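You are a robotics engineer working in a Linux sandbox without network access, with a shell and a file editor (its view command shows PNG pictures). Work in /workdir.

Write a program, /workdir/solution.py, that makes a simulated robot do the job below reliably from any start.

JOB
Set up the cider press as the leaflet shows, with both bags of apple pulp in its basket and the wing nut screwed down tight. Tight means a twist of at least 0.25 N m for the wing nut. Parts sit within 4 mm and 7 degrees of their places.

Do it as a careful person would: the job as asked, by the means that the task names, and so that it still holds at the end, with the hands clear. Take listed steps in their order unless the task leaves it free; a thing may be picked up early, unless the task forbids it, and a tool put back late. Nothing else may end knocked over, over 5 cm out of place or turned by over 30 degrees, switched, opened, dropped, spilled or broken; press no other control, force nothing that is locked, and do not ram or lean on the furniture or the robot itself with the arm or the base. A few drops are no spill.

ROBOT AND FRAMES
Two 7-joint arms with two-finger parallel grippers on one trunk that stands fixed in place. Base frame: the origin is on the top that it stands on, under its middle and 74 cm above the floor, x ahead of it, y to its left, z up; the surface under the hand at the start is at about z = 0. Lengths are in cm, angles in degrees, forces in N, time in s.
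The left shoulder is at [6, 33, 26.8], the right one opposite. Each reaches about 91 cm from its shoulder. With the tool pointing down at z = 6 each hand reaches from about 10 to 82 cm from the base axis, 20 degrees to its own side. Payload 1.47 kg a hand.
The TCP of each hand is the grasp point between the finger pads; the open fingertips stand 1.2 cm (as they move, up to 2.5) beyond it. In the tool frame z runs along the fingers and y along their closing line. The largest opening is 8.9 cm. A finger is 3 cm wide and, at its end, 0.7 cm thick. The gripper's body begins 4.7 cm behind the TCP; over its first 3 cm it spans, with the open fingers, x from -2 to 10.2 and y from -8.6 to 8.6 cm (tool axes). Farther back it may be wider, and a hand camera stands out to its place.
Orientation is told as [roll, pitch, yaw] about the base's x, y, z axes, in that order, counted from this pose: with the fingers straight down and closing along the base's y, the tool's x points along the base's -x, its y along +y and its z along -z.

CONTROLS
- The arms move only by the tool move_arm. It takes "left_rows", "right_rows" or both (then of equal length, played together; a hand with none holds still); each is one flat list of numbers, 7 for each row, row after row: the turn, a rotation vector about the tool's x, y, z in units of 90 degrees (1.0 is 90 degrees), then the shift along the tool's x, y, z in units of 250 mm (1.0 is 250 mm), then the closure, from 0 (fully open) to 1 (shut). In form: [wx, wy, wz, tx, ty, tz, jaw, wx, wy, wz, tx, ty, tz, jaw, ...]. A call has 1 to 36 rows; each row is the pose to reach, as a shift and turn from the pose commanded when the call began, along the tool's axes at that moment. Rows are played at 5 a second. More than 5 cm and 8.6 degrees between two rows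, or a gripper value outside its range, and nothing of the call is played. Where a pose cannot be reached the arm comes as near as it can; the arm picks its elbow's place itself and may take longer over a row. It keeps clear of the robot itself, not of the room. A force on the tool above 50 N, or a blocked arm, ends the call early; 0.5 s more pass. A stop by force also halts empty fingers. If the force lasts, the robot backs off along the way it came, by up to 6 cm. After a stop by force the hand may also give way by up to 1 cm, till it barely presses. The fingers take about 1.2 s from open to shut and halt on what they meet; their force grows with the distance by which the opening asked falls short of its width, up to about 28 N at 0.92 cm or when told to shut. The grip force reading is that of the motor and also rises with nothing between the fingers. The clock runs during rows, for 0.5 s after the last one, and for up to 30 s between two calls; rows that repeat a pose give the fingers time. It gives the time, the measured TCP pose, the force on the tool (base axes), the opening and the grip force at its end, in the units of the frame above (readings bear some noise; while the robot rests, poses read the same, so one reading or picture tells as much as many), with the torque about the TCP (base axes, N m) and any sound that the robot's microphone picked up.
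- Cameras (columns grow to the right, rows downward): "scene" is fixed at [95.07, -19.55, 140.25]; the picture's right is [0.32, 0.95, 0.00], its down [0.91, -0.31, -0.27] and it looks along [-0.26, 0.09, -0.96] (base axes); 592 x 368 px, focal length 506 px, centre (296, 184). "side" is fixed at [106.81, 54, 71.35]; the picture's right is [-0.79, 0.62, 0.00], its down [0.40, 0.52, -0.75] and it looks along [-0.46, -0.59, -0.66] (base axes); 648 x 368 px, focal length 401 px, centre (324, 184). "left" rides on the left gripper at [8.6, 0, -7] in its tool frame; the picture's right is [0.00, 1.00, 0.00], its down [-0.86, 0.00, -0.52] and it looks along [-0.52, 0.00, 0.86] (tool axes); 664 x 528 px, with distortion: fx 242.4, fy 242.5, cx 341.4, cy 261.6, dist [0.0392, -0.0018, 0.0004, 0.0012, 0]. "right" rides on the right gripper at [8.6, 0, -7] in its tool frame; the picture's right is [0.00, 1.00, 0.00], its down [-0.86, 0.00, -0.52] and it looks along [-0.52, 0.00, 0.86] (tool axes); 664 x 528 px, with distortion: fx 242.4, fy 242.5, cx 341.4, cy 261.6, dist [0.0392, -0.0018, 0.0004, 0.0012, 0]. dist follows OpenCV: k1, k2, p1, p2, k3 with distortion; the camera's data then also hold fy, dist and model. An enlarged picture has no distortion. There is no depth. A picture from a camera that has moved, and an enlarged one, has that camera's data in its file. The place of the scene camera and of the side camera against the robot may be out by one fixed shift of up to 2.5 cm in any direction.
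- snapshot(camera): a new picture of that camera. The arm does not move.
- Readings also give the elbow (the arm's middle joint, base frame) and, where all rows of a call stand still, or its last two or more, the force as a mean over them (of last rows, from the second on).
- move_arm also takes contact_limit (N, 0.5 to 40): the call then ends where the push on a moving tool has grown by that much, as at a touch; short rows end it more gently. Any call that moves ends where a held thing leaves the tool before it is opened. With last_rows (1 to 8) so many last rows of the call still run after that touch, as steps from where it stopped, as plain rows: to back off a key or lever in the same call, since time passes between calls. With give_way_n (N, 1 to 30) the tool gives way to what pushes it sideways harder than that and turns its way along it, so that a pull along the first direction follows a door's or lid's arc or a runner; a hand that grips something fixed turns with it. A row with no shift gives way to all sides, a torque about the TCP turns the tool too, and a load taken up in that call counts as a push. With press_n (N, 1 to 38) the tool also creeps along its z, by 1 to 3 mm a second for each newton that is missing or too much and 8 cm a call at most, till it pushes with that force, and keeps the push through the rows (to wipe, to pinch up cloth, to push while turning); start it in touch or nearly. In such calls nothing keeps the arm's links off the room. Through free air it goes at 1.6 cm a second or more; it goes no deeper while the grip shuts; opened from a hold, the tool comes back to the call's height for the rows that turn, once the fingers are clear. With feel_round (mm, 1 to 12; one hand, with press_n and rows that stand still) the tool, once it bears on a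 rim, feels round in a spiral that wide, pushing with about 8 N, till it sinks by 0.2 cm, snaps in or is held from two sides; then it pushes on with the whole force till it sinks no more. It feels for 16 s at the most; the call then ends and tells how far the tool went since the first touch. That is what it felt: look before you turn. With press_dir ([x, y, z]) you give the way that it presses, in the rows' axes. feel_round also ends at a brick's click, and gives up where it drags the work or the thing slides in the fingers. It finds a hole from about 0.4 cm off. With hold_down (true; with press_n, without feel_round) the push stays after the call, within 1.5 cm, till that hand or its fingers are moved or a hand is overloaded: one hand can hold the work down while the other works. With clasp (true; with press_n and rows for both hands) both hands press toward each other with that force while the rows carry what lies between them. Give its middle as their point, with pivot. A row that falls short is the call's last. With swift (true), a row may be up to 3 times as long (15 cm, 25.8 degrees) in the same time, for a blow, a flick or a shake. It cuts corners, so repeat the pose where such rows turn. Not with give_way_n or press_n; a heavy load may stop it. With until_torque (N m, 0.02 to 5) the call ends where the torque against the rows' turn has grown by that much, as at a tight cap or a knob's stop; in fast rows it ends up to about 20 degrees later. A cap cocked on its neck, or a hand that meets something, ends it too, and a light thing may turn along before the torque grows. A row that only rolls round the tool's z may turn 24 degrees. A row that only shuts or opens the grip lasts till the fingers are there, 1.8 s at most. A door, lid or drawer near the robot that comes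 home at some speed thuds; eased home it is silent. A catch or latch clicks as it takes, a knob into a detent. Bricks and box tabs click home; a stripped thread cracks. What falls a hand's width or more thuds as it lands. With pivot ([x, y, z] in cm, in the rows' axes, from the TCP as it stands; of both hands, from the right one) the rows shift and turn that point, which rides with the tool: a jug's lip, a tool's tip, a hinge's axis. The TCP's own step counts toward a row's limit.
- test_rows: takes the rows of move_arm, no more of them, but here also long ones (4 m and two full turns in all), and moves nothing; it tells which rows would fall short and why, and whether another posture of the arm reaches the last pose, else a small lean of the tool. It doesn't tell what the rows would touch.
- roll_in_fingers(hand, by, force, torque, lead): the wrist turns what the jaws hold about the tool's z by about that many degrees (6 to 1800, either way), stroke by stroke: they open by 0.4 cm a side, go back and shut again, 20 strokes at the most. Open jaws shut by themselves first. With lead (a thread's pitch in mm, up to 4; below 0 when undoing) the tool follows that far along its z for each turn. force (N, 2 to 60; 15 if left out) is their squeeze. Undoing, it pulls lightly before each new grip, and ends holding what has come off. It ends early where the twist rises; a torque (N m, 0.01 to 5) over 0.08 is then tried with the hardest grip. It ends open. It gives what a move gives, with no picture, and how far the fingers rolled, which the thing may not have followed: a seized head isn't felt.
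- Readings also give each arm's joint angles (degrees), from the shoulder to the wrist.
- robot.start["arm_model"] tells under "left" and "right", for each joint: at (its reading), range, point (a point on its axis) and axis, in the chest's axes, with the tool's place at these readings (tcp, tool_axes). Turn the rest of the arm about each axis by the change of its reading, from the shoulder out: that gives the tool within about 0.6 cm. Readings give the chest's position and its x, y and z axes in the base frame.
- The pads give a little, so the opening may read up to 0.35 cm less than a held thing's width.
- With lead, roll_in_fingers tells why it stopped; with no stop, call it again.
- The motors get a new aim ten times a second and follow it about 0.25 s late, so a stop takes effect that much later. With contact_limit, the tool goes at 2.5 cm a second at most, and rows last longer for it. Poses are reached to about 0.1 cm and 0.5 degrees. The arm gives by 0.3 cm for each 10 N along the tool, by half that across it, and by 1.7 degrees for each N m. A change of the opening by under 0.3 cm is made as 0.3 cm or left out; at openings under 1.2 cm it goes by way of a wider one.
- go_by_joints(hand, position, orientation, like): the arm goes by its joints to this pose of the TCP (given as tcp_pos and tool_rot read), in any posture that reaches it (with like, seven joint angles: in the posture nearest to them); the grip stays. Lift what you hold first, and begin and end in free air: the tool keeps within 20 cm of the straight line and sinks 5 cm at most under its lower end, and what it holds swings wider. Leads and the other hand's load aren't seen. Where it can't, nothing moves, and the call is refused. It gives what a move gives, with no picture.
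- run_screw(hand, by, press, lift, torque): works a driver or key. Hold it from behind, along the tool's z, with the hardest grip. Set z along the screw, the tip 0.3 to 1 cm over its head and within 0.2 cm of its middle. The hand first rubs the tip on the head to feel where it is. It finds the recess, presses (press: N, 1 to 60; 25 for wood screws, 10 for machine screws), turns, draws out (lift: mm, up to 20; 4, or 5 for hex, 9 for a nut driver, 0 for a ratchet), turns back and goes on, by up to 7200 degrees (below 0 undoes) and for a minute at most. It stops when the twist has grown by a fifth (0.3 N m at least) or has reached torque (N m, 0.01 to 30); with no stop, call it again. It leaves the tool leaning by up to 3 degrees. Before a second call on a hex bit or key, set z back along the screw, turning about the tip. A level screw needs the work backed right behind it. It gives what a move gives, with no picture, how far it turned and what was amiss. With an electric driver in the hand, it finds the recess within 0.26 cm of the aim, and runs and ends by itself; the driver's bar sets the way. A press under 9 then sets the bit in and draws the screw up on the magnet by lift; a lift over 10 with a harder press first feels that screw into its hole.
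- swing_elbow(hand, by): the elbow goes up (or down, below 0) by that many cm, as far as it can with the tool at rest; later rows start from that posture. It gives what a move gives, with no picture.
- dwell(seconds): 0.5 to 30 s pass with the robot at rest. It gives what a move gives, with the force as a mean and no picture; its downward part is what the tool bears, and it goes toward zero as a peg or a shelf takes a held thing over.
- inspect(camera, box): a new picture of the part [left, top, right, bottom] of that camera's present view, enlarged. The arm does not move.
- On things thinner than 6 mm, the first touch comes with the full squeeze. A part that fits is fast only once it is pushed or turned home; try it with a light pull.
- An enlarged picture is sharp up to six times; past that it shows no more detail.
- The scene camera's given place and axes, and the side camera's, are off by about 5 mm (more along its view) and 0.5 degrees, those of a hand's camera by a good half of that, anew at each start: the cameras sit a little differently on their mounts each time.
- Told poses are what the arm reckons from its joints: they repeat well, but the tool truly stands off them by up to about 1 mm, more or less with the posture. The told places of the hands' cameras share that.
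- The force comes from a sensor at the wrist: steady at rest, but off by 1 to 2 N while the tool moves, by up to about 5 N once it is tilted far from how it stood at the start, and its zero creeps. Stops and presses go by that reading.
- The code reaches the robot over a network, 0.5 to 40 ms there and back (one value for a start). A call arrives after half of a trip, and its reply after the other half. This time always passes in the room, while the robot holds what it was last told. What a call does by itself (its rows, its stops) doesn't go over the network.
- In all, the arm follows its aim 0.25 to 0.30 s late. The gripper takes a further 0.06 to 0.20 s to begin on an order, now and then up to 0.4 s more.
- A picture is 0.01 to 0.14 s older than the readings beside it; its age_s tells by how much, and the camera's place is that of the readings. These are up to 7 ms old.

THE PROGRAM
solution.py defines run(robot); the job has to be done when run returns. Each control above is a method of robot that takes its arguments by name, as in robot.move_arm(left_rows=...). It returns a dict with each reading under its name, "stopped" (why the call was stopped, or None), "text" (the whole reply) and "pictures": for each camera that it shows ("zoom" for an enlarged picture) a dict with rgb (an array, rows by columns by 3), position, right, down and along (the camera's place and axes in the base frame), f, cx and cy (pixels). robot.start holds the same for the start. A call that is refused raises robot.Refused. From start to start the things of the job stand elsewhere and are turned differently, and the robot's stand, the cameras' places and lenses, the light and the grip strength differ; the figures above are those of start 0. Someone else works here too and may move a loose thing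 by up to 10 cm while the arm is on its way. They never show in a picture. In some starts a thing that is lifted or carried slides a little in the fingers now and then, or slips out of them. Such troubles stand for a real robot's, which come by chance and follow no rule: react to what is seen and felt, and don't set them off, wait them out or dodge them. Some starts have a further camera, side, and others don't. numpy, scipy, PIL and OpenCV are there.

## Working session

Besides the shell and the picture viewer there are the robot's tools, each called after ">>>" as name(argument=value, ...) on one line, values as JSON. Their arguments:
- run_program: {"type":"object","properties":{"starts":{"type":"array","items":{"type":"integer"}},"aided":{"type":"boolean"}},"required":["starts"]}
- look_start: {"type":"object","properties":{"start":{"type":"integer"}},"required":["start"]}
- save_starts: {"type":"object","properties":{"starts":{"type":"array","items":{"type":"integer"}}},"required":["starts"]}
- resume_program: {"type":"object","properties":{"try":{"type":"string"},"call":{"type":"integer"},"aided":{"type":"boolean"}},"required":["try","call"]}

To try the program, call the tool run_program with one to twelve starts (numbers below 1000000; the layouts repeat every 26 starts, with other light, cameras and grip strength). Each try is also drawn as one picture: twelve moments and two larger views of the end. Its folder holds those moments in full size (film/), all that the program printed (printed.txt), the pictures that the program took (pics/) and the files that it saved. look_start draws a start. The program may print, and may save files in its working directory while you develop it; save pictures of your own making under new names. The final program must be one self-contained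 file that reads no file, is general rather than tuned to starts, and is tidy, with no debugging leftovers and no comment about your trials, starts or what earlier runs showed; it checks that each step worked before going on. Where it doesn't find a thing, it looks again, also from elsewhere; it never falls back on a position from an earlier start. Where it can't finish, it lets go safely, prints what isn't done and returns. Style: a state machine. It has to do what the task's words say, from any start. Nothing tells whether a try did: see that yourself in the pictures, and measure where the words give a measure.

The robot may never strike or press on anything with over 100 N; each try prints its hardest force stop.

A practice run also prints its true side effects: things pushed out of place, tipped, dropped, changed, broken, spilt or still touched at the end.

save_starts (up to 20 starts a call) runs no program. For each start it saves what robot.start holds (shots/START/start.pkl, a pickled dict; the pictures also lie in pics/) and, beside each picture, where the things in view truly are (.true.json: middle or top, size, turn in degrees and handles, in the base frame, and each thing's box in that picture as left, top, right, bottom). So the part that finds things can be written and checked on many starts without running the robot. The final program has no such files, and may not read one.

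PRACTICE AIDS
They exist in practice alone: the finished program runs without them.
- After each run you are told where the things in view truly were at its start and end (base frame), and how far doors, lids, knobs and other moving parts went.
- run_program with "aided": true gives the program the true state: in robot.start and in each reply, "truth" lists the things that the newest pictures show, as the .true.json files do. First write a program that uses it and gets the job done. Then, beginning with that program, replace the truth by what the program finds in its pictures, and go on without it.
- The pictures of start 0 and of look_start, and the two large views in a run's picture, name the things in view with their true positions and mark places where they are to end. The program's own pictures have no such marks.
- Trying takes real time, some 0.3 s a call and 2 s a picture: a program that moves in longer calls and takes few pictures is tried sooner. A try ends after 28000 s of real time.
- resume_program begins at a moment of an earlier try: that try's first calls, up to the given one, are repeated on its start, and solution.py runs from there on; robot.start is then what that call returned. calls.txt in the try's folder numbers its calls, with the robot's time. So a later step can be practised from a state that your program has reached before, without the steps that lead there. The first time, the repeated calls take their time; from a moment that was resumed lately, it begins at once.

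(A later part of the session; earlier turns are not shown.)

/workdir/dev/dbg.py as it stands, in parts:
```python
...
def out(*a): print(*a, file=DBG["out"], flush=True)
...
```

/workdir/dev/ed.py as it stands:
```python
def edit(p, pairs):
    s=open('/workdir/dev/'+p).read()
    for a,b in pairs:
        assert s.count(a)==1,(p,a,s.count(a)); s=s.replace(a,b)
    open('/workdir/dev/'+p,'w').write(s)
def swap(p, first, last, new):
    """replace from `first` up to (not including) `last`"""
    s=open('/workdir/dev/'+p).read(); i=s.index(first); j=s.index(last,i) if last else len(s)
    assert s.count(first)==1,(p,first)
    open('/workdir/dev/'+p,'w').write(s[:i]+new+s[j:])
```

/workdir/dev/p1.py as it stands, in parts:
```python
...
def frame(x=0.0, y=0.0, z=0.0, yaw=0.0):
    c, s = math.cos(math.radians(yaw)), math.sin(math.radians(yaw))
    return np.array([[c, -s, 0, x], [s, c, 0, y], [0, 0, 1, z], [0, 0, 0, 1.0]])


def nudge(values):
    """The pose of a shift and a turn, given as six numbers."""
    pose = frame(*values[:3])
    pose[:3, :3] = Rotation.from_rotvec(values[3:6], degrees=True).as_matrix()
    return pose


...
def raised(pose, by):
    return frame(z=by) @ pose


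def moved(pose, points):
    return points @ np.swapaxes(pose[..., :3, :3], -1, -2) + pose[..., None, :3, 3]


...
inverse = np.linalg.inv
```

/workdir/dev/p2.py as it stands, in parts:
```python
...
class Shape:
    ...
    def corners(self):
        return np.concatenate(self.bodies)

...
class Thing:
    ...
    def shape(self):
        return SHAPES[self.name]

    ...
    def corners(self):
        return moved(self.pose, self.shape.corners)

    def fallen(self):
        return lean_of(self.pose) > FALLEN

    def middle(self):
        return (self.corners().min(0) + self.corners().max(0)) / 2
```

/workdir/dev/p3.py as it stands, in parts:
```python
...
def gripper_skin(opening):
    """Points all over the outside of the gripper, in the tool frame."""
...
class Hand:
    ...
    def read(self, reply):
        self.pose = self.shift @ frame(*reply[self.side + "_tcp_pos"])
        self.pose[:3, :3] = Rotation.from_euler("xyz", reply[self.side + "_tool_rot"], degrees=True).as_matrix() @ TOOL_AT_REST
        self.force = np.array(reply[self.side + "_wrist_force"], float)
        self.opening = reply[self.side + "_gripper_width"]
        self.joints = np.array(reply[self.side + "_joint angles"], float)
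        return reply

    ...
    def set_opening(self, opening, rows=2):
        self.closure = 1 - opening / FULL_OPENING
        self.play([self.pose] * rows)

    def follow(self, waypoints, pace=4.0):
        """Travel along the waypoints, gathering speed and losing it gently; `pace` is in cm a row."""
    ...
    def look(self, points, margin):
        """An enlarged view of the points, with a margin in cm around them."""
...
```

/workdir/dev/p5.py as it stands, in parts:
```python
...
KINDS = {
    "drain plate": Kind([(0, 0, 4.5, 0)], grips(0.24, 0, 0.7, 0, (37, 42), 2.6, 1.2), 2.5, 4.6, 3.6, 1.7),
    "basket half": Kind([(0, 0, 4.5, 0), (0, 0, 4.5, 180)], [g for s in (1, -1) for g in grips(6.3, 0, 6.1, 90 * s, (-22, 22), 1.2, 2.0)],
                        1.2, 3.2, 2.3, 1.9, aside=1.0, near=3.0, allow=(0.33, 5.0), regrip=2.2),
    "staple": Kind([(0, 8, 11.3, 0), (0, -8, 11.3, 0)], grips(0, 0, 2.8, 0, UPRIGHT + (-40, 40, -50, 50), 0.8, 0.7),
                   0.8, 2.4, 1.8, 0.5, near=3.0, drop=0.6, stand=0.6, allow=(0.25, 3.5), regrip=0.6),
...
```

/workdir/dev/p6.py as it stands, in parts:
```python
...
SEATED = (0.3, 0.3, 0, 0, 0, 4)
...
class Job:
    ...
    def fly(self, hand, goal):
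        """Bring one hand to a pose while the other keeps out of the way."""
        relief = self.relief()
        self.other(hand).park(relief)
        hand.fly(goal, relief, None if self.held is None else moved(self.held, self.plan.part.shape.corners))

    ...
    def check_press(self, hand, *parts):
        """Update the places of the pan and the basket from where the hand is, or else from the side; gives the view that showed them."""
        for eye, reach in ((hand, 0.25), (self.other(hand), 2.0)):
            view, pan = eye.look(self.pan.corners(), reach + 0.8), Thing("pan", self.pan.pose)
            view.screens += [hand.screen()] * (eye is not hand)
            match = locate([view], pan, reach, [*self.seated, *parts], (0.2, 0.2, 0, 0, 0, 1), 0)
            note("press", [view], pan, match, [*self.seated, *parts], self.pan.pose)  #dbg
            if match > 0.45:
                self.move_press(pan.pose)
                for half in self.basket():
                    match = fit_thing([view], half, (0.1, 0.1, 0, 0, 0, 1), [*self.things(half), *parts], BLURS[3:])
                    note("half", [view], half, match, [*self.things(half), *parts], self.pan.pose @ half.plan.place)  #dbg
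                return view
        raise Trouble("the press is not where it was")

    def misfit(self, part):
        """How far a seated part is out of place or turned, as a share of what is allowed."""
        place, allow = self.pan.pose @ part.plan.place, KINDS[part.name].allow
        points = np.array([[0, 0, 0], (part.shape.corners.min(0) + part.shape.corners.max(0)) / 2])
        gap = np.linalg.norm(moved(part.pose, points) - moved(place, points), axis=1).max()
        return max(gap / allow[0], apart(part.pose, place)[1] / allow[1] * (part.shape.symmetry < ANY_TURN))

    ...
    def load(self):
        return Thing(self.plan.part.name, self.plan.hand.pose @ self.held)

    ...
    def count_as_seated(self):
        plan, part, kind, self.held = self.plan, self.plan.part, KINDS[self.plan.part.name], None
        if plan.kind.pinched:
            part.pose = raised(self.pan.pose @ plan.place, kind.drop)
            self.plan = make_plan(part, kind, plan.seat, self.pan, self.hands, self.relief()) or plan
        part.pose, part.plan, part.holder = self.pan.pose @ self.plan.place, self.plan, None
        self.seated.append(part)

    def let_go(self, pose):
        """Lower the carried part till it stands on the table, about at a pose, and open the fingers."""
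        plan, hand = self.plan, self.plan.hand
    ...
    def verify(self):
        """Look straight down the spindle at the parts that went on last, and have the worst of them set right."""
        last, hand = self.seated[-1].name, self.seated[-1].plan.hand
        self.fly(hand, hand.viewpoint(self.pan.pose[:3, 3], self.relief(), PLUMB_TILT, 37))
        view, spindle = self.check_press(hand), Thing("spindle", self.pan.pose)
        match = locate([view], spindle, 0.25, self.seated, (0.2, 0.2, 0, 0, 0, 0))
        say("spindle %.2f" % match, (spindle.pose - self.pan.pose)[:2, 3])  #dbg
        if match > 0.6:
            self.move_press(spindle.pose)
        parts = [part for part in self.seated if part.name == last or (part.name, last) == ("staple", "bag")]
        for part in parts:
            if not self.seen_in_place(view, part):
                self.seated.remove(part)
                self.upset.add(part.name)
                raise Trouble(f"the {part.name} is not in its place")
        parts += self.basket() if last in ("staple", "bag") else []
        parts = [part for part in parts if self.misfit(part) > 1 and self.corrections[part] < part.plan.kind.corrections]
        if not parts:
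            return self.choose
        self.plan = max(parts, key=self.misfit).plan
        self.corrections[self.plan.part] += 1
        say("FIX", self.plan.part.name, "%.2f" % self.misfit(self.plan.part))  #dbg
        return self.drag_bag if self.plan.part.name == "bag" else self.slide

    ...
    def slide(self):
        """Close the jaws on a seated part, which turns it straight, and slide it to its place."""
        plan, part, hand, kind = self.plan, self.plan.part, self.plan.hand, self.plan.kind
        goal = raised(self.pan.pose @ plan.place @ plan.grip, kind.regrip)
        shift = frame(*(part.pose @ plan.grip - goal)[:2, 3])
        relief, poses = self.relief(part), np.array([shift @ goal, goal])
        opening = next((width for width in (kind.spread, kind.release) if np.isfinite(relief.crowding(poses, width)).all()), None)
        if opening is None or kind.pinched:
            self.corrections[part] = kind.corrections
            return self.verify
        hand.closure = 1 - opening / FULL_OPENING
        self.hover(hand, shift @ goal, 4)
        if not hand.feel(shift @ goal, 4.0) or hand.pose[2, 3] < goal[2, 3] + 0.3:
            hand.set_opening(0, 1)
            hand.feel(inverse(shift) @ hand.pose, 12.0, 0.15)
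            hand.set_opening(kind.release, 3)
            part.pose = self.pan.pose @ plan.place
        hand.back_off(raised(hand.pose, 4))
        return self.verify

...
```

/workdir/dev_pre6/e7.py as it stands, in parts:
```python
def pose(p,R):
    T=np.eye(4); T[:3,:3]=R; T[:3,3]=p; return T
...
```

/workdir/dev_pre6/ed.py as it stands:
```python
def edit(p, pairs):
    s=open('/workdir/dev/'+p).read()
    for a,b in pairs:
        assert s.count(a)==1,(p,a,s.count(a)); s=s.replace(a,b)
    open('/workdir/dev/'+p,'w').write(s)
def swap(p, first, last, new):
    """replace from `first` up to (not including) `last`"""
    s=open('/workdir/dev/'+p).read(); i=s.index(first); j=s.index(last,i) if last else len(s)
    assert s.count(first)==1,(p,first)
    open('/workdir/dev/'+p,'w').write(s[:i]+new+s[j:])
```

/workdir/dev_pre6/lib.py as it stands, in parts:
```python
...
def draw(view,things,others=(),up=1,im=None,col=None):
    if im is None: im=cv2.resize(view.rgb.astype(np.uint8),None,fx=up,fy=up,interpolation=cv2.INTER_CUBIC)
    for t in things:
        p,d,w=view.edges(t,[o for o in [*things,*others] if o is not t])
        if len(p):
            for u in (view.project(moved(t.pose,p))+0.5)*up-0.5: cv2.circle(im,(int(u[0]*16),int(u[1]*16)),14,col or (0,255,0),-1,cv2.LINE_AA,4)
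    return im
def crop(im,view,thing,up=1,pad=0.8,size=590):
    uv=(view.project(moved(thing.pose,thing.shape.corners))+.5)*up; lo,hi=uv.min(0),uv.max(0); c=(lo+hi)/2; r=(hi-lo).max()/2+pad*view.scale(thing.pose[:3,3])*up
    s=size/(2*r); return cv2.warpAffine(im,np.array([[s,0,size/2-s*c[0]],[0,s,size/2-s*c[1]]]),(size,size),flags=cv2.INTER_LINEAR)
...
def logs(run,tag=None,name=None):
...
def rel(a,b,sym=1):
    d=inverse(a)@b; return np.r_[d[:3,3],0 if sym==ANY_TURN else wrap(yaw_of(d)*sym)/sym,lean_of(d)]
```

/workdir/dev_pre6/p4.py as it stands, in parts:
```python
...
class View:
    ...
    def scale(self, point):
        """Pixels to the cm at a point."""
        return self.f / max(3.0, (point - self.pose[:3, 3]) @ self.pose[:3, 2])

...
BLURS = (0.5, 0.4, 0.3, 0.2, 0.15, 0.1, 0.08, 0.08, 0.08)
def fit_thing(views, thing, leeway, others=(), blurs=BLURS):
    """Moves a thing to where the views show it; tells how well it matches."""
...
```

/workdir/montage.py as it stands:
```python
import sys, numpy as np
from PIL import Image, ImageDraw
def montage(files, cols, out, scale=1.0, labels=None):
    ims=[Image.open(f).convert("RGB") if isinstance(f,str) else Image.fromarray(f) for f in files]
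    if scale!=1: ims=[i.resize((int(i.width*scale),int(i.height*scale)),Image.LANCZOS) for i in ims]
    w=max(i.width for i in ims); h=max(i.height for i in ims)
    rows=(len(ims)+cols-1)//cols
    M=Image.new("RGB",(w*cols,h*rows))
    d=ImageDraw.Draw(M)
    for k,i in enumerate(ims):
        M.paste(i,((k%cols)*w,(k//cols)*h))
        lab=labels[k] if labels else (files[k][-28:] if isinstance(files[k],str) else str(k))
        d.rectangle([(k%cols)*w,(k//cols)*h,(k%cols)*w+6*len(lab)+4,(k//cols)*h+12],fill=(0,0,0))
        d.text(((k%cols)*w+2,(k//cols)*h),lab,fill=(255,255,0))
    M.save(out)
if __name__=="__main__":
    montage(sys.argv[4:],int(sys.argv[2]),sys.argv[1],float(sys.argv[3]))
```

```bash
cd /workdir; python dev/score.py 039; for s in 87 115 104 106; do echo == $s; grep -h "FIX\|SETBACK\|work_free\|set_down\|examine\|stuck\|  !" runs/039_start$s/dbg.txt | cut -c1-170; done; grep -h weight runs/039_*/dbg.txt | sort | uniq -c | awk '{printf "%s ", $0; if (NR%5==0) print ""}' | tr -s ' '
```

```text
start104 14 dra 0.14/0 bas 0.16/1 bas 0.18/0 sta 0.13/0 sta 0.12/2 bag 0.06/0 bag 0.07/-3 hal 0.17/0 hal 0.17/0 blo 0.05/0 blo 0.07/0 thr 0.14/0 was 0.11/0 win 0.01/0
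start106 14 dra 0.11/0 bas 0.07/1 bas 0.08/1 sta 0.17/0 sta 0.15/0 bag 0.15/-1 bag 0.25/0 hal 0.07/0 hal 0.28/-1 blo 0.05/0 blo 0.07/0 thr 0.09/0 was 0.09/0 win 0.01/0
start115 14 dra 0.17/0 bas 0.28/-2 bas 0.07/-2 sta 0.02/0 sta 0.51/3! bag 0.29/1 bag 0.08/0 hal 0.08/0 hal 0.25/0 blo 0.09/0 blo 0.17/0 thr 0.06/0 was 0.07/0 win 0.09/0
_start87 14 dra 0.13/0 bas 0.17/-1 bas 0.11/0 sta 0.19/-1 sta 0.10/0 bag 0.17/-2 bag 0.11/-1 hal 0.04/-1 hal 0.12/0 blo 0.09/0 blo 0.13/0 thr 0.10/0 was 0.13/0 win 0.01/0
== 87
[206 s, call 132, cpu 59] work_free
[222 s, call 140, cpu 59] set_down
    examine basket half     m 0.68 | moved -0.18 -0.26  0.38 y -0.8 t 4.8 | err -0.03 -0.21  0.43 y -0.5 tilt 5/5
      FIX bag 2.61
      FIX bag 2.13
      ! move_arm stopped in row 3 (right hand): the held thing left the tool; the commanded pose is now the
      FIX basket half 1.00
      FIX staple 2.52
      FIX staple 1.57
      FIX bag 1.61
      stuck True run down 1.03
== 115
      FIX staple 2.83
      FIX staple 2.78
      FIX bag 1.35
      FIX bag 1.27
      ! move_arm stopped in row 2 (left hand): the held thing left the tool; the commanded pose is now the 
      FIX staple 1.22
      FIX basket half 1.04
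      FIX staple 2.07
      FIX bag 1.39
      ! move_arm stopped in row 4 (left hand): the held thing left the tool; the commanded pose is now the 
      FIX bag 1.30
      ! move_arm stopped in row 1 (right hand): the held thing left the tool; the commanded pose is now the
      FIX bag 1.53
      ! move_arm stopped in row 3 (left hand): the held thing left the tool; the commanded pose is now the 
      FIX bag 1.05
      FIX bag 1.41
      stuck True run down 1.25
== 104
      SETBACK approach the basket half is not where it was
      SETBACK grasp the basket half is not where it was
      FIX bag 1.87
      ! move_arm stopped in row 5 (left hand): the held thing left the tool; the commanded pose is now the 
      FIX bag 1.16
      ! move_arm stopped in row 3 (left hand): the held thing left the tool; the commanded pose is now the 
      FIX staple 1.13
      FIX bag 2.55
      ! move_arm stopped in row 4 (left hand): the held thing left the tool; the commanded pose is now the 
      SETBACK grasp the left arm was stopped: stopped in row 4 (left hand): the held thing left the tool; the commanded pose is now the measured one
      stuck True run down 1.04
== 106
      FIX staple 2.77
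      FIX staple 2.13
      FIX bag 1.64
      ! move_arm stopped in row 3 (left hand): the held thing left the tool; the commanded pose is now the 
      FIX bag 1.82
      ! move_arm stopped in row 5 (left hand): the held thing left the tool; the commanded pose is now the 
      FIX staple 2.07
      FIX bag 1.07
      ! move_arm stopped in row 5 (left hand): the held thing left the tool; the commanded pose is now the 
      FIX bag 1.36
      FIX bag 1.31
      FIX bag 1.44
      ! move_arm stopped in row 5 (left hand): the held thing left the tool; the commanded pose is now the 
      stuck True run down 1.23
 1 weight bag 2.5 1 weight bag 2.6 1 weight bag 2.7 1 weight bag 2.8 2 weight bag 2.9 
 1 weight bag 3.0 1 weight bag 3.2 1 weight basket half 1.5 2 weight basket half 1.6 1 weight basket half 1.7 
 2 weight basket half 1.8 1 weight basket half 1.9 1 weight basket half 2.0 1 weight basket half 2.1 1 weight basket half 4.5 
 1 weight basket half 5.0 1 weight block 0.2 2 weight block 0.4 1 weight block 0.5 2 weight block 0.6 
 2 weight block 0.7 1 weight drain plate 1.6 2 weight drain plate 1.7 1 weight drain plate 1.8 1 weight half-moon plate 0.4 
 1 weight half-moon plate 0.5 2 weight half-moon plate 0.6 2 weight half-moon plate 0.7 1 weight half-moon plate 0.8 1 weight half-moon plate 0.9 
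 1 weight staple 0.5 3 weight staple 0.6 1 weight staple 0.8 2 weight staple 0.9 1 weight staple 1.0 
 1 weight thrust plate 2.8 1 weight thrust plate 3.0 1 weight thrust plate 3.1 1 weight thrust plate 3.2 1 weight washer 0.2 
 1 weight washer 0.3 2 weight washer 0.4 1 weight wing nut 1.5 1 weight wing nut 1.8 1 weight wing nut 2.0 
 1 weight wing nut 2.2 
```

```bash
cd /workdir && grep -n "staple\|half  \|FIX\|slide\|drag_bag" runs/039_start115/dbg.txt | grep -v "sight\|load\|weight\|half-moon" | sed 's/  */ /g; s/tilt [0-9]*\/[0-9]*//; s/ 0.00 y/ y/; s/t 0.0//' | cut -c1-150 | sed -n '1,75p'
```

```text
65: half basket half m 0.68 | moved -0.01 -0.05 y 0.1  | err 0.03 0.07 -0.00 y 0.0  | TRUE -0.17 -0.07 0.00 y 0.0 tilt 0
67: verify basket half m 0.68 | moved -0.05 -0.02 y 0.2  | err 0.03 0.06 -0.00 y 0.1  | TRUE -0.17 -0.07 0.00 y 0.0 tilt 0
78: half basket half m 0.71 | moved -0.07 -0.07 y 0.1  | err 0.02 0.05 -0.00 y 0.2  | TRUE -0.17 -0.07 0.00 y 0.0 tilt 0
92: half basket half m 0.69 | moved -0.00 -0.07 y -0.1  | err 0.07 0.08 -0.00 y -0.0  | TRUE -0.17 -0.07 0.00 y 0.0 tilt 0
93: half basket half m 0.70 | moved 0.10 -0.08 y -0.3  | err 0.13 -0.02 -0.00 y -0.2  | TRUE 0.07 -0.14 0.00 y 0.0 tilt 0
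95: verify basket half m 0.70 | moved -0.03 -0.04 y -0.1  | err 0.07 0.08 -0.00 y -0.0  | TRUE -0.17 -0.07 0.00 y 0.0 tilt 0
96: verify basket half m 0.70 | moved 0.14 -0.11 y -0.3  | err 0.13 -0.02 -0.00 y -0.2  | TRUE 0.07 -0.14 0.00 y 0.0 tilt 0
98: PLAN staple right cost 9.0 at [ 79.64 -18.86 0.6 ] take [ 37.45 -30. 0. ] put [ 45.06 -30. 0. ] (0, 8, 11.3, 0) w 0.8 side 1.0
107: half basket half m 0.74 | moved -0.03 -0.08 y -0.2  | err 0.08 0.02 -0.00 y 0.0  | TRUE -0.17 -0.07 0.00 y 0.0 tilt 0
108: half basket half m 0.73 | moved 0.11 -0.06 y -0.4  | err 0.11 0.05 -0.00 y -0.2  | TRUE 0.07 -0.14 0.00 y 0.0 tilt 0
117: half basket half m 0.71 | moved -0.01 -0.03 y -0.2  | err 0.05 0.06 -0.00 y -0.2  | TRUE -0.17 -0.07 0.00 y 0.0 tilt 0
118: half basket half m 0.70 | moved 0.11 -0.09 y -0.3  | err 0.15 0.03 -0.00 y -0.2  | TRUE 0.07 -0.14 0.00 y 0.0 tilt 0
120: verify staple m 0.96 | moved 0.14 -0.12 y 0.4  | err 0.05 -0.09 -0.00 y -0.5  | TRUE 0.16 -0.01 -0.00 y 1.0 tilt 0
122: PLAN staple right cost 12.4 at [ 83.87 -24.41 0.6 ] take [ 37.5 -40. 0. ] put [ 45.04 -40. 0. ] (0, -8, 11.3, 0) w 0.8 side 1.0
131: half basket half m 0.73 | moved -0.04 0.01 y -0.2  | err 0.10 0.07 -0.00 y -0.3  | TRUE -0.17 -0.07 0.00 y 0.0 tilt 0
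132: half basket half m 0.75 | moved 0.10 -0.12 y -0.0  | err 0.06 0.04 -0.00 y -0.1  | TRUE 0.07 -0.14 0.00 y 0.0 tilt 0
143: half basket half m 0.69 | moved -0.01 -0.01 y -0.1  | err 0.08 0.08 -0.00 y -0.1  | TRUE -0.17 -0.07 0.00 y 0.0 tilt 0
144: half basket half m 0.68 | moved 0.11 -0.10 y -0.1  | err 0.12 0.03 -0.00 y -0.2  | TRUE 0.07 -0.14 0.00 y 0.0 tilt 0
146: verify staple m 0.96 | moved 0.12 -0.12 y 0.6  | err 0.03 -0.09 -0.00 y -0.5  | TRUE 0.16 -0.01 -0.00 y 1.0 tilt 0
147: verify staple m 0.89 | moved 0.13 -0.05 y -0.2  | err 0.02 -0.05 -0.00 y -0.2  | TRUE 0.16 0.01 -0.00 y 0.0 tilt 0
158: half basket half m 0.69 | moved -0.01 0.02 y -0.2  | err 0.04 0.11 -0.00 y -0.3  | TRUE -0.17 -0.07 0.00 y 0.0 tilt 0
159: half basket half m 0.64 | moved 0.09 -0.12 y 0.1  | err 0.14 0.01 -0.00 y 0.0  | TRUE 0.07 -0.14 0.00 y 0.0 tilt 0
174: half basket half m 0.58 | moved 0.07 -0.10 y 0.4  | err 0.08 0.13 -0.00 y -0.7  | TRUE -0.10 -0.20 0.00 y 1.0 tilt 0
175: half basket half m 0.67 | moved 0.11 -0.11 y 0.1  | err 0.20 -0.06 -0.00 y -0.1  | TRUE 0.00 -0.07 0.00 y 0.0 tilt 0
177: verify staple m 0.48 | moved -0.69 -0.04 y 9.9  | err -0.62 -0.10 -0.00 y 12.8  | TRUE 0.02 -0.01 0.00 y -3.0 tilt 0
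178: verify staple m 0.56 | moved -0.32 0.03 y -3.5  | err -0.43 -0.02 -0.00 y -1.6  | TRUE 0.16 0.01 0.00 y -2.0 tilt 0
180: FIX staple 2.83
181:[423 s, call 274, cpu 90] slide
184: half basket half m 0.47 | moved 0.02 -0.02 y -0.6  | err 0.22 -0.11 -0.00 y 2.3  | TRUE -0.31 0.12 0.00 y -3.0 tilt 0
185: half basket half m 0.61 | moved 0.24 0.05 y -2.1  | err 0.15 -0.09 -0.00 y -0.2  | TRUE 0.21 0.12 0.00 y -2.0 tilt 0
187: verify staple m 0.82 | moved 0.70 -0.02 y 0.4  | err 0.04 -0.02 -0.00 y -0.7  | TRUE 0.72 -0.01 0.00 y 1.0 tilt 0
188: verify staple m 0.91 | moved -0.04 0.04 y -1.1  | err 0.07 -0.05 -0.00 y 0.8  | TRUE -0.06 0.08 0.00 y -2.0 tilt 0
190: FIX staple 2.78
191:[452 s, call 285, cpu 91] slide
194: half basket half m 0.57 | moved 0.02 -0.11 y -0.3  | err -0.01 0.06 -0.00 y -0.3  | TRUE -0.10 -0.14 0.00 y 0.0 tilt 0
195: half basket half m 0.57 | moved 0.12 0.09 y -0.9  | err 0.25 -0.00 -0.00 y -1.0  | TRUE 0.00 0.07 0.00 y 0.0 tilt 0
197: verify staple m 0.88 | moved 0.05 0.05 y 0.3  | err 0.11 -0.10 -0.00 y 0.3  | TRUE 0.02 0.13 0.00 y 0.0 tilt 0
198: verify staple m 0.84 | moved 0.06 0.10 y -0.4  | err 0.05 0.00 -0.00 y 0.6  | TRUE 0.09 0.08 0.00 y -1.0 tilt 0
200: FIX bag 1.35
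201:[480 s, call 296, cpu 92] drag_bag
204: half basket half m 0.55 | moved 0.06 -0.10 y -0.5  | err 0.05 0.03 -0.00 y -0.3  | TRUE -0.10 -0.14 0.00 y 0.0 tilt 0
205: half basket half m 0.65 | moved 0.07 0.07 y -0.7  | err 0.18 0.01 -0.00 y -0.5  | TRUE 0.00 0.07 0.00 y 0.0 tilt 0
207: verify staple m 0.85 | moved 0.06 0.04 y 0.2  | err 0.08 -0.07 -0.00 y 0.3  | TRUE 0.02 0.13 0.00 y 0.0 tilt 0
208: verify staple m 0.90 | moved 0.03 0.09 y -0.6  | err 0.09 -0.04 -0.00 y 0.6  | TRUE 0.02 0.15 0.00 y -1.0 tilt 0
210: FIX bag 1.27
211:[504 s, call 310, cpu 93] drag_bag
215: half basket half m 0.56 | moved 0.08 -0.10 y -0.6  | err 0.06 0.05 -0.00 y -0.3  | TRUE -0.10 -0.14 0.00 y 0.0 tilt 0
216: half basket half m 0.64 | moved 0.07 0.07 y -0.7  | err 0.18 -0.01 -0.00 y -0.5  | TRUE 0.00 0.07 0.00 y 0.0 tilt 0
218: verify staple m 0.86 | moved 0.07 0.03 y 1.6  | err 0.06 -0.08 -0.00 y 1.8  | TRUE 0.02 0.13 0.00 y 0.0 tilt 0
219: verify staple m 0.87 | moved 0.02 0.09 y -0.6  | err 0.08 -0.05 -0.00 y 0.7  | TRUE 0.02 0.15 0.00 y -1.0 tilt 0
231: half basket half m 0.69 | moved 0.03 -0.09 y -0.5  | err 0.01 0.10 -0.00 y -0.5  | TRUE -0.10 -0.14 0.00 y 0.0 tilt 0
232: half basket half m 0.69 | moved 0.05 0.06 y -0.5  | err 0.17 -0.05 -0.00 y -0.5  | TRUE 0.00 0.07 0.00 y 0.0 tilt 0
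247: half basket half m 0.60 | moved -0.04 -0.09 y -0.7  | err 0.07 0.03 -0.00 y 0.3  | TRUE -0.24 -0.08 0.00 y -1.0 tilt 0
248: half basket half m 0.60 | moved 0.31 -0.06 y -0.9  | err 0.15 -0.08 -0.00 y 0.1  | TRUE 0.28 -0.01 0.00 y -1.0 tilt 0
250: verify staple m 0.84 | moved 0.35 -0.02 y -5.0  | err 0.12 -0.09 -0.00 y -0.1  | TRUE 0.37 0.06 0.00 y -5.0 tilt 0
251: verify staple m 0.89 | moved -0.00 0.01 y -4.3  | err -0.04 -0.02 -0.00 y -0.3  | TRUE 0.16 0.01 0.00 y -4.0 tilt 0
254: FIX staple 1.22
255:[589 s, call 362, cpu 97] slide
258: half basket half m 0.63 | moved -0.08 -0.08 y -0.3  | err 0.08 0.07 -0.00 y -0.5  | TRUE -0.24 -0.14 0.00 y 0.0 tilt 0
259: half basket half m 0.60 | moved 0.33 -0.03 y -0.9  | err 0.13 -0.03 -0.00 y -0.0  | TRUE 0.28 -0.01 0.00 y -1.0 tilt 0
261: verify staple m 0.92 | moved 0.31 -0.01 y -4.2  | err 0.05 -0.08 -0.00 y -0.4  | TRUE 0.37 0.06 0.00 y -4.0 tilt 0
262: verify staple m 0.93 | moved 0.11 0.05 y -0.5  | err -0.04 -0.05 -0.00 y 0.4  | TRUE 0.23 0.08 0.00 y -1.0 tilt 0
265: FIX basket half 1.04
266:[608 s, call 373, cpu 98] slide
269: half basket half m 0.46 | moved -0.02 -0.03 y -0.1  | err 0.16 0.06 -0.00 y 3.9  | TRUE -0.23 -0.04 0.00 y -4.0 tilt 0
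270: half basket half m 0.42 | moved 0.07 0.07 y -1.6  | err 0.06 -0.30 -0.00 y 1.4  | TRUE 0.08 0.33 0.00 y -3.0 tilt 0
272: verify staple m 0.48 | moved 0.76 -0.06 y -5.4  | err 0.17 -0.31 -0.00 y -8.4  | TRUE 0.65 0.20 0.00 y 3.0 tilt 0
273: verify staple m 0.71 | moved -0.48 0.18 y 5.1  | err 0.05 -0.08 -0.00 y 0.1  | TRUE -0.48 0.22 0.00 y 5.0 tilt 0
276: FIX staple 2.07
277:[626 s, call 385, cpu 99] slide
280: half basket half m 0.62 | moved -0.09 -0.04 y -1.6  | err 0.05 0.00 -0.00 y 0.4  | TRUE -0.24 -0.02 0.00 y -2.0 tilt 0
281: half basket half m 0.61 | moved 0.16 0.06 y -1.7  | err 0.19 -0.08 -0.00 y 0.3  | TRUE 0.07 0.12 0.00 y -2.0 tilt 0
283: verify staple m 0.93 | moved 0.40 0.02 y 2.1  | err -0.01 -0.07 -0.00 y -0.9  | TRUE 0.51 0.06 0.00 y 3.0 tilt 0
284: verify staple m 0.92 | moved -0.03 0.00 y 0.5  | err 0.07 -0.03 -0.00 y 0.5  | TRUE 0.02 0.01 0.00 y 0.0 tilt 0
287: FIX bag 1.39
```

```bash
cd /workdir && cat > /tmp/a.py <<'EOF'
exec(open('/workdir/dev/lib.py').read())
ims=[]
for run in ("039_start115","039_start106","039_start87"):
    L=[e for e in logs(run,("verify",),"staple") if e["match"]<0.62]
    for e in L[:2]:
        V=e["view"]; tr=Thing("staple",e["true"].pose.copy()); 
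        m=fit_thing([V],tr,SEATED if 'SEATED' in globals() else (0.3,0.3,0,0,0,4),e["others"],BLURS[2:])
        print(run,e["time"],"%.2f"%e["match"],rel(e["true"].pose,e["after"],2),"from truth %.2f"%m,rel(e["true"].pose,tr.pose,2),e["true"].tilt, "cam",(inverse(e["before"])@V.pose)[:3,3], V.scale(tr.pose[:3,3]))
        im=draw(V,[e["thing"]],e["others"],3,col=(255,0,0)); im=draw(V,[e["true"]],e["others"],3,im); ims.append(crop(im,V,e["true"],3,1.5,380))
cv2.imwrite('v/st1.png',np.concatenate([np.concatenate(ims[:3],1),np.concatenate((ims[3:]+ims)[:3],1)])[...,::-1])
EOF
python /tmp/a.py
```

```text
039_start115 423.2 0.48 [-0.62 -0.1  -0.   12.78  0.  ] from truth 0.00 [0. 0. 0. 0. 0.] 0 cam [ 0.44 -8.24 34.66] 27.69314413683997
039_start115 423.2 0.56 [-0.43 -0.02 -0.   -1.65  0.  ] from truth 0.87 [ 0.01 -0.03  0.    0.08  0.  ] 0 cam [ 0.44  7.76 34.66] 31.594944124030693
```

View /workdir/v/st1.png

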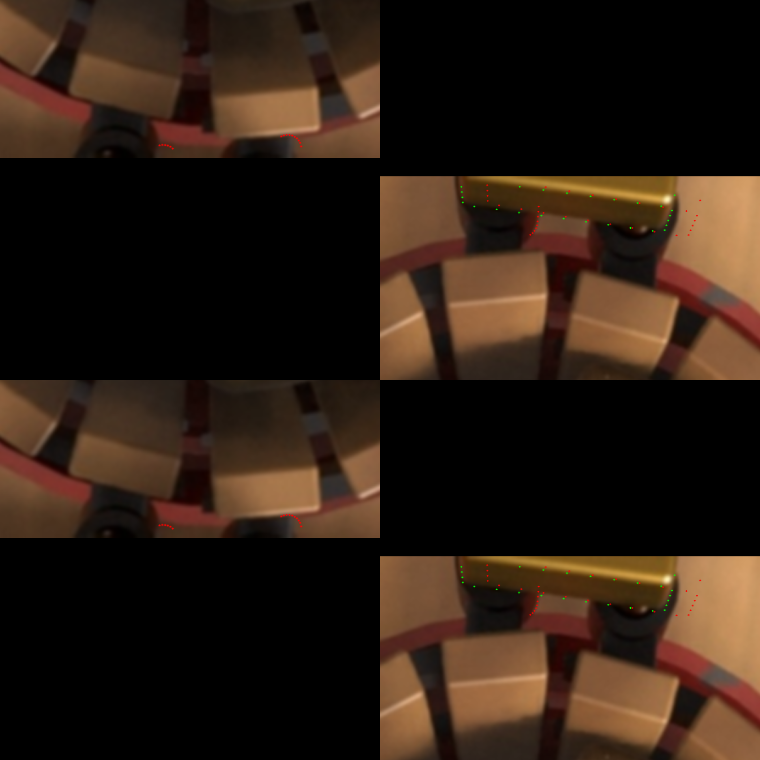

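```bash
cd /workdir && cat > /tmp/e.py <<'EOF'
exec(open('dev/ed.py').read())
edit('p6.py',[
("""            view, pan = eye.look(self.pan.corners(), reach + 0.8), Thing("pan", self.pan.pose)
""","""            view = eye.look(np.concatenate([thing.corners() for thing in (self.pan, *self.seated)]), reach + 0.8)
            pan = Thing("pan", self.pan.pose)
"""),
("        self.plan = max(parts, key=self.misfit).plan\n",
 "        self.plan = max(parts, key=lambda part: (list(KINDS).index(part.name), self.misfit(part))).plan\n"),
("""        self.seated.append(part)

    def let_go""","""        self.seated.append(part)
        self.corrections.clear()

    def let_go"""),
("""        goal = raised(self.pan.pose @ plan.place @ plan.grip, kind.regrip)
        shift = frame(*(part.pose @ plan.grip - goal)[:2, 3])
""","""        goal = self.pan.pose @ plan.place @ plan.grip
        shift = frame(*(part.pose @ plan.grip - goal)[:2, 3])
        goal = frame(*-kind.regrip / 2 * goal[:2, 2], kind.regrip) @ goal
"""),
])
EOF
python /tmp/e.py && cat > dev/xs.py <<'EOF'

# ---- dev only: drop parts on purpose
SAB={}
def sabotage(job):
    plan,hand=job.plan,job.plan.hand; name=plan.part.name
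    if not SAB:
        k=int(abs(job.robot.start["left_tcp_pos"][0])*100)%3
        SAB.update([{"staple":(1,50,3),"half-moon plate":(1,60,3),"washer":(1,10,2.5),0:0},
                    {"staple":(0,45,3),"half-moon plate":(0,-60,4),"wing nut":(0,60,3),0:0},
                    {"staple":(1,-50,3),"thrust plate":(0,60,3),"block":(1,60,3),0:0}][k]); out("SAB",k)
    if name not in SAB or not plan.seat or plan.part.fallen(): return
    axis,angle,_=SAB.pop(name)
    if job.vacated and name!="block":
        spot=min(job.vacated,key=lambda s:np.linalg.norm(s-hand.pose[:2,3]))
        job.fly(hand,frame(*(spot-job.load().middle()[:2]),2)@hand.pose)
    v=np.zeros(6); v[3+axis]=angle
    goal=hand.pose@nudge(v)
    if goal[2,2]>-0.35: goal=hand.pose@nudge(-v)
    low=min(moved(goal,gripper_skin(3.0))[:,2].min(),moved(goal@job.held,plan.part.shape.corners)[:,2].min())
    goal=raised(goal,max(0,5-low)); hand.follow([raised(hand.pose,goal[2,3]-hand.pose[2,3]),goal],2)
    hand.set_opening(7,3); hand.set_opening(0,1)
    out("   SABOTAGE",name)
EOF
./build.sh dev xs.py
```

```text
2069 ../solution.py
```

>>> run_program(starts=[105,107,108], aided=true)

```text
start 105: the program ran to its end; ended at 946 s after 556 calls; force stops 0; side effects: none; picture: runs/040_start105/film.png
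truly, at the start (base frame, cm): press pan middle [52.0, 6.7, 11.1], turned 94.0 degrees; drain plate middle [41.2, -12.8, 1.6], turned 88.0 degrees; basket half middle [39.7, -28.4, 5.4], turned 88.0 degrees; lock staple middle [60.8, -32.9, 2.7], turned 88.0 degrees; apple pulp bag middle [35.9, 31.7, 3.5], turned -99.0 degrees; half-moon plate middle [44.1, 43.0, 1.8], turned 90.0 degrees; press block middle [57.1, -16.3, 1.7], turned 88.0 degrees; basket half middle [50.2, -28.8, 5.4], turned 88.0 degrees; lock staple middle [61.0, -25.9, 2.7], turned 88.0 degrees; apple pulp bag middle [48.1, 23.3, 3.9], turned 145.0 degrees; half-moon plate middle [54.8, 40.6, 1.8], turned -5.0 degrees; press block middle [57.3, -10.3, 1.7], turned 88.0 degrees; thrust plate middle [64.8, 25.5, 1.4], turned 90.0 degrees; brass washer middle [64.8, 34.5, 1.4], turned 90.0 degrees; wing nut middle [64.5, 44.5, 2.0], turned 90.0 degrees; press leaflet middle [21.2, -6.0, 13.3], turned 91.0 degrees
truly, at the end (base frame, cm): press pan middle [52.0, 6.6, 11.1], turned 94.0 degrees; drain plate middle [51.6, 6.5, 5.7], turned 161.0 degrees; basket half middle [48.0, 6.4, 9.5], turned 93.0 degrees; lock staple middle [51.0, 14.7, 13.4], turned 94.0 degrees; apple pulp bag middle [54.4, 6.7, 8.6], turned -87.0 degrees; half-moon plate middle [35.5, 27.8, 1.4], turned -41.0 degrees; press block middle [57.1, -16.3, 1.7], turned 88.0 degrees; basket half middle [55.0, 7.0, 9.5], turned -87.0 degrees; lock staple middle [52.0, -1.4, 13.4], turned 95.0 degrees; apple pulp bag middle [48.5, 6.4, 8.6], turned 93.0 degrees; half-moon plate middle [54.4, 6.8, 13.5], turned -86.0 degrees; press block middle [57.3, -10.3, 1.7], turned 88.0 degrees; thrust plate middle [64.8, 25.5, 1.4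], turned 90.0 degrees; brass washer middle [64.8, 34.5, 1.4], turned 90.0 degrees; wing nut middle [64.5, 44.5, 2.0], turned 90.0 degrees
Setback in 'approach': the basket half is not where it was.
Setback in 'grasp': the right arm was stopped: stopped in row 9 (right hand): the arm was blocked; the commanded pose is now the measured one.
Setback in 'grasp': the half-moon plate has slipped out.
There is no half-moon plate that can be taken to its place.
Not done: 1 x half-moon plate not in place; 2 x block not in place; 1 x thrust plate not in place; 1 x washer not in place; 1 x wing nut not in place; wing nut not tight.

start 107: the program ran to its end; ended at 1765 s after 959 calls; force stops 0; side effects: none; picture: runs/040_start107/film.png
truly, at the start (base frame, cm): press pan middle [47.5, -3.8, 11.1], turned 87.0 degrees; drain plate middle [46.5, -23.2, 1.6], turned 91.0 degrees; basket half middle [45.7, -38.9, 5.4], turned 91.0 degrees; lock staple middle [67.0, -42.4, 2.7], turned 91.0 degrees; apple pulp bag middle [28.7, 26.6, 3.5], turned 82.0 degrees; half-moon plate middle [44.1, 33.0, 1.8], turned 90.0 degrees; press block middle [62.6, -26.0, 1.7], turned 91.0 degrees; basket half middle [56.2, -38.8, 5.4], turned 91.0 degrees; lock staple middle [66.9, -35.4, 2.7], turned 91.0 degrees; apple pulp bag middle [54.1, 17.0, 3.9], turned 90.0 degrees; half-moon plate middle [53.1, 33.0, 1.8], turned 90.0 degrees; press block middle [62.5, -20.0, 1.7], turned 91.0 degrees; thrust plate middle [64.8, 15.5, 1.4], turned 90.0 degrees; brass washer middle [64.8, 24.5, 1.4], turned 90.0 degrees; wing nut middle [64.5, 34.5, 2.0], turned 90.0 degrees; press leaflet middle [19.2, -2.4, 13.3], turned 92.0 degrees
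truly, at the end (base frame, cm): press pan middle [47.5, -3.8, 11.1], turned 87.0 degrees; drain plate middle [47.1, -3.7, 5.7], turned 124.0 degrees; basket half middle [43.6, -3.5, 9.5], turned 87.0 degrees; lock staple middle [47.5, 4.3, 13.4], turned 87.0 degrees; apple pulp bag middle [28.7, 26.6, 3.5], turned 82.0 degrees; half-moon plate middle [44.1, 33.0, 1.8], turned 90.0 degrees; press block middle [62.6, -26.0, 1.7], turned 91.0 degrees; basket half middle [50.5, -3.9, 9.5], turned -93.0 degrees; lock staple middle [52.7, -38.7, 2.5], turned 91.0 degrees; apple pulp bag middle [54.1, 17.0, 3.9], turned 90.0 degrees; half-moon plate middle [53.1, 33.0, 1.8], turned 90.0 degrees; press block middle [62.5, -20.0, 1.7], turned 91.0 degrees; thrust plate middle [64.8, 15.5, 1.4], turned 90.0 degrees; brass washer middle [64.8, 24.5, 1.4], turned 90.0 degrees; wing nut middle [64.5, 34.5, 2.0], turned 90.0 degrees
Setback in 'grasp': the staple has slipped out.
Setback in 'approach': the staple is not where it was.
A staple is not to be seen.
A staple is not to be seen.
There is no staple that can be taken to its place.
Not done: 1 x staple not in place; 2 x bag not in place; 2 x half-moon plate not in place; 2 x block not in place; 1 x thrust plate not in place; 1 x washer not in place; 1 x wing nut not in place; wing nut not tight.

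start 108: the program ran to its end; ended at 1573 s after 823 calls; force stops 0; side effects: none; picture: runs/040_start108/film.png
truly, at the start (base frame, cm): press pan middle [54.4, 17.0, 11.1], turned 90.0 degrees; drain plate middle [40.4, -4.4, 1.6], turned 94.0 degrees; basket half middle [40.6, -20.1, 5.4], turned 94.0 degrees; lock staple middle [62.1, -22.3, 2.7], turned 94.0 degrees; apple pulp bag middle [44.6, 34.4, 3.9], turned 126.0 degrees; half-moon plate middle [44.1, 53.0, 1.8], turned 90.0 degrees; press block middle [56.6, -6.2, 1.7], turned 94.0 degrees; basket half middle [51.1, -19.3, 5.4], turned 94.0 degrees; lock staple middle [61.5, -15.3, 2.7], turned 94.0 degrees; apple pulp bag middle [54.1, 37.0, 3.9], turned 90.0 degrees; half-moon plate middle [51.7, 50.0, 1.8], turned -86.0 degrees; press block middle [56.1, -0.2, 1.7], turned 94.0 degrees; thrust plate middle [64.8, 35.5, 1.4], turned 90.0 degrees; brass washer middle [64.8, 44.5, 1.4], turned 90.0 degrees; wing nut middle [64.5, 54.5, 2.0], turned 90.0 degrees; press leaflet middle [18.2, 5.4, 13.3], turned 85.0 degrees
truly, at the end (base frame, cm): press pan middle [54.4, 17.0, 11.1], turned 90.0 degrees; drain plate middle [53.9, 17.1, 5.7], turned 157.0 degrees; basket half middle [50.4, 17.0, 9.5], turned 90.0 degrees; lock staple middle [47.6, -20.0, 2.5], turned 96.0 degrees; apple pulp bag middle [44.6, 34.4, 3.9], turned 126.0 degrees; half-moon plate middle [44.1, 53.0, 1.8], turned 90.0 degrees; press block middle [56.6, -6.2, 1.7], turned 94.0 degrees; basket half middle [57.3, 16.9, 9.5], turned -90.0 degrees; lock staple middle [53.8, 9.0, 13.4], turned 89.0 degrees; apple pulp bag middle [54.1, 37.0, 3.9], turned 90.0 degrees; half-moon plate middle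 [51.7, 50.0, 1.8], turned -86.0 degrees; press block middle [56.1, -0.2, 1.7], turned 94.0 degrees; thrust plate middle [64.8, 35.5, 1.4], turned 90.0 degrees; brass washer middle [64.8, 44.5, 1.4], turned 90.0 degrees; wing nut middle [64.5, 54.5, 2.0], turned 90.0 degrees
Setback in 'grasp': the staple has slipped out.
A staple is not to be seen.
A staple is not to be seen.
There is no staple that can be taken to its place.
Not done: 1 x staple not in place; 2 x bag not in place; 2 x half-moon plate not in place; 2 x block not in place; 1 x thrust plate not in place; 1 x washer not in place; 1 x wing nut not in place; wing nut not tight.
```

```bash
cd /workdir; cat > dev/after.sh <<'EOF'
#!/bin/bash
# after.sh run pattern n
grep -A$3 -m1 "$2" /workdir/runs/$1/dbg.txt | grep -v "^ *half \|line up\|^ *press " | sed 's/  */ /g; s/| moved[^|]*//' | cut -c1-150
EOF
chmod +x dev/after.sh; dev/after.sh 040_start105 "SAB " 2;  dev/after.sh 040_start105 "SABOTAGE" 14; tail -5 runs/040_start105/dbg.txt | cut -c1-150; echo ======; dev/after.sh 040_start107 SABOTAGE 75 | head -34; echo ======; dev/after.sh 040_start108 SABOTAGE 60 | head -24
```

```text
SAB 0
 weight drain plate 1.7
[132 s, call 84, cpu 57] carry
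 SABOTAGE half-moon plate
 SETBACK grasp the half-moon plate has slipped out
[841 s, call 504, cpu 123] recover
 sight half-moon plate m 0.12 | err 4.62 -3.45 0.41 y130.9 tilt 180/0
 examine half-moon plate m 0.87 | err 5.93 0.01 2.80 y-179.7 tilt 180/178
[886 s, call 519, cpu 152] verify
 spindle 0.67 [ 0.01 -0.04]
 verify staple m 0.85 | err 0.14 0.00 -0.00 y -0.3 tilt 0/0 | TRUE -0.03 0.06 0.00 y 0.0 tilt 0
 verify staple m 0.70 | err 0.16 -0.06 -0.00 y 2.4 tilt 0/0 | TRUE -0.05 0.02 0.00 y 0.0 tilt 0
      spindle 0.76 [-0.04 -0.01]
    verify  half-moon plate m 0.71 | moved  0.08  0.01  0.00 y  0.0 t 0.0 | err  0.09  0.06 -0.00 y -0.1 tilt 0/0 | TRUE -0.03  0.03  0.00 y  0.0 tilt
[938 s, call 555, cpu 156] choose
[938 s, call 555, cpu 158] withdraw
[946 s, call 556, cpu 158] report
======
 SABOTAGE staple
 SETBACK grasp the staple has slipped out
[289 s, call 177, cpu 86] recover
 sight staple m 0.08 | err -4.58 4.75 -0.22 y -0.4 tilt 0/0
 examine staple m 0.16 | err -2.27 -0.05 -0.12 y -1.9 tilt 0/2
[320 s, call 190, cpu 95] verify
 spindle 0.73 [-0.02 0.04]
 verify basket half m 0.68 | err 0.09 0.10 -0.00 y -0.2 tilt 0/0 | TRUE -0.15 -0.10 0.00 y 0.0 tilt 0
 verify basket half m 0.68 | err 0.14 -0.08 -0.00 y -0.0 tilt 0/0 | TRUE -0.04 0.06 0.00 y 0.0 tilt 0
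[322 s, call 192, cpu 96] choose
[322 s, call 192, cpu 96] find_parts
 sight staple with hol m 0.81 | err -0.07 -0.21 -0.00 y -0.4 tilt 0/0
 sight staple with hol m 0.82 | err -0.07 -0.21 -0.00 y -0.4 tilt 0/0
 sight staple with hol m 0.08 | err -16.04 35.34 0.20 y -5.6 tilt 180/0
 examine staple m 0.69 | err -11.44 35.42 0.29 y 77.7 tilt 180/19
 examine staple m 0.14 | err -14.41 35.24 0.48 y-56.5 tilt 180/13
 sight staple m 0.80 | err -0.06 0.00 -0.19 y -0.2 tilt 0/0
 sight staple m 0.13 | err -10.10 26.86 0.00 y-25.8 tilt 180/0
 examine staple m 0.22 | err -7.84 22.81 -0.08 y -0.7 tilt 180/2
 sight staple with hol m 0.15 | err -9.92 27.66 0.20 y-13.6 tilt 180/0
 examine staple m 0.32 | err -12.53 32.55 2.75 y 18.2 tilt 180/113
 sight staple m 0.10 | err -11.31 17.26 -0.01 y -6.5 tilt 180/1
 examine staple m 0.28 | err -13.27 15.61 -0.20 y 89.3 tilt 180/6
 sight staple m 0.03 | err -8.64 19.54 -0.00 y -5.1 tilt 180/0
 examine staple m 0.34 | err -11.55 19.94 0.27 y -0.0 tilt 180/90
 sight staple with hol m 0.15 | err -10.34 21.72 0.20 y -3.7 tilt 180/0
 examine staple m 0.20 | err -8.86 22.32 0.68 y -1.9 tilt 180/36
 sight staple with hol m 0.16 | err -10.75 21.60 0.20 y 1.8 tilt 180/0
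 examine staple m 0.23 | err -3.07 22.22 0.93 y -1.4 tilt 180/36
 sight staple with hol m 0.13 | err -9.02 21.33 0.20 y -1.7 tilt 180/0
 examine staple m 0.21 | err -8.25 22.30 0.79 y -0.3 tilt 180/36
 sight staple with hol m 0.12 | err -10.98 45.61 0.20 y-87.5 tilt 180/0
 examine staple m 0.36 | err -8.58 40.42 0.84 y 59.5 tilt 180/36
 sight staple m 0.38 | err -0.74 -0.49 0.00 y 0.1 tilt 180/0
======
 SABOTAGE staple
 SETBACK grasp the staple has slipped out
[291 s, call 172, cpu 82] recover
 sight staple m 0.03 | err -4.64 -1.20 -0.20 y 1.0 tilt 0/0
 examine staple m 0.25 | err -2.90 -0.41 0.32 y 20.9 tilt 0/35
[322 s, call 185, cpu 92] verify
 spindle 0.89 [-0.03 0.01]
 verify basket half m 0.68 | err 0.07 0.04 -0.00 y -0.1 tilt 0/0 | TRUE -0.06 0.00 0.00 y 0.0 tilt 0
 verify basket half m 0.65 | err 0.15 -0.06 -0.00 y 0.0 tilt 0/0 | TRUE -0.14 -0.10 0.00 y 0.0 tilt 0
[324 s, call 187, cpu 93] choose
[324 s, call 187, cpu 93] find_parts
 sight staple with hol m 0.08 | err -7.33 21.62 0.00 y 88.1 tilt 0/0
 examine staple m 0.34 | err -5.64 24.73 -0.20 y -3.7 tilt 0/8
 sight staple with hol m 0.14 | err -4.52 21.67 0.00 y 89.4 tilt 0/0
 examine staple m 0.31 | err -6.17 24.30 -0.22 y -5.0 tilt 0/1
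 examine staple m 0.25 | err -3.79 19.08 0.59 y 6.2 tilt 0/38
 examine staple m 0.21 | err -0.90 19.05 0.44 y 4.2 tilt 0/37
 sight staple with hol m 0.09 | err -9.12 21.57 -0.00 y-88.0 tilt 0/0
 examine staple m 0.62 | err -8.11 26.34 0.14 y 85.2 tilt 0/90
 sight staple m 0.14 | err -12.28 27.03 -0.20 y-73.8 tilt 0/0
 examine staple m 0.70 | err -5.94 25.40 0.19 y 56.8 tilt 0/90
 sight staple m 0.06 | err -9.07 23.35 -0.20 y 85.9 tilt 0/0
 examine staple m 0.23 | err -9.69 19.16 0.42 y 4.2 tilt 0/37
 sight staple m 0.10 | err -3.08 17.98 -0.19 y-73.7 tilt 0/0
```

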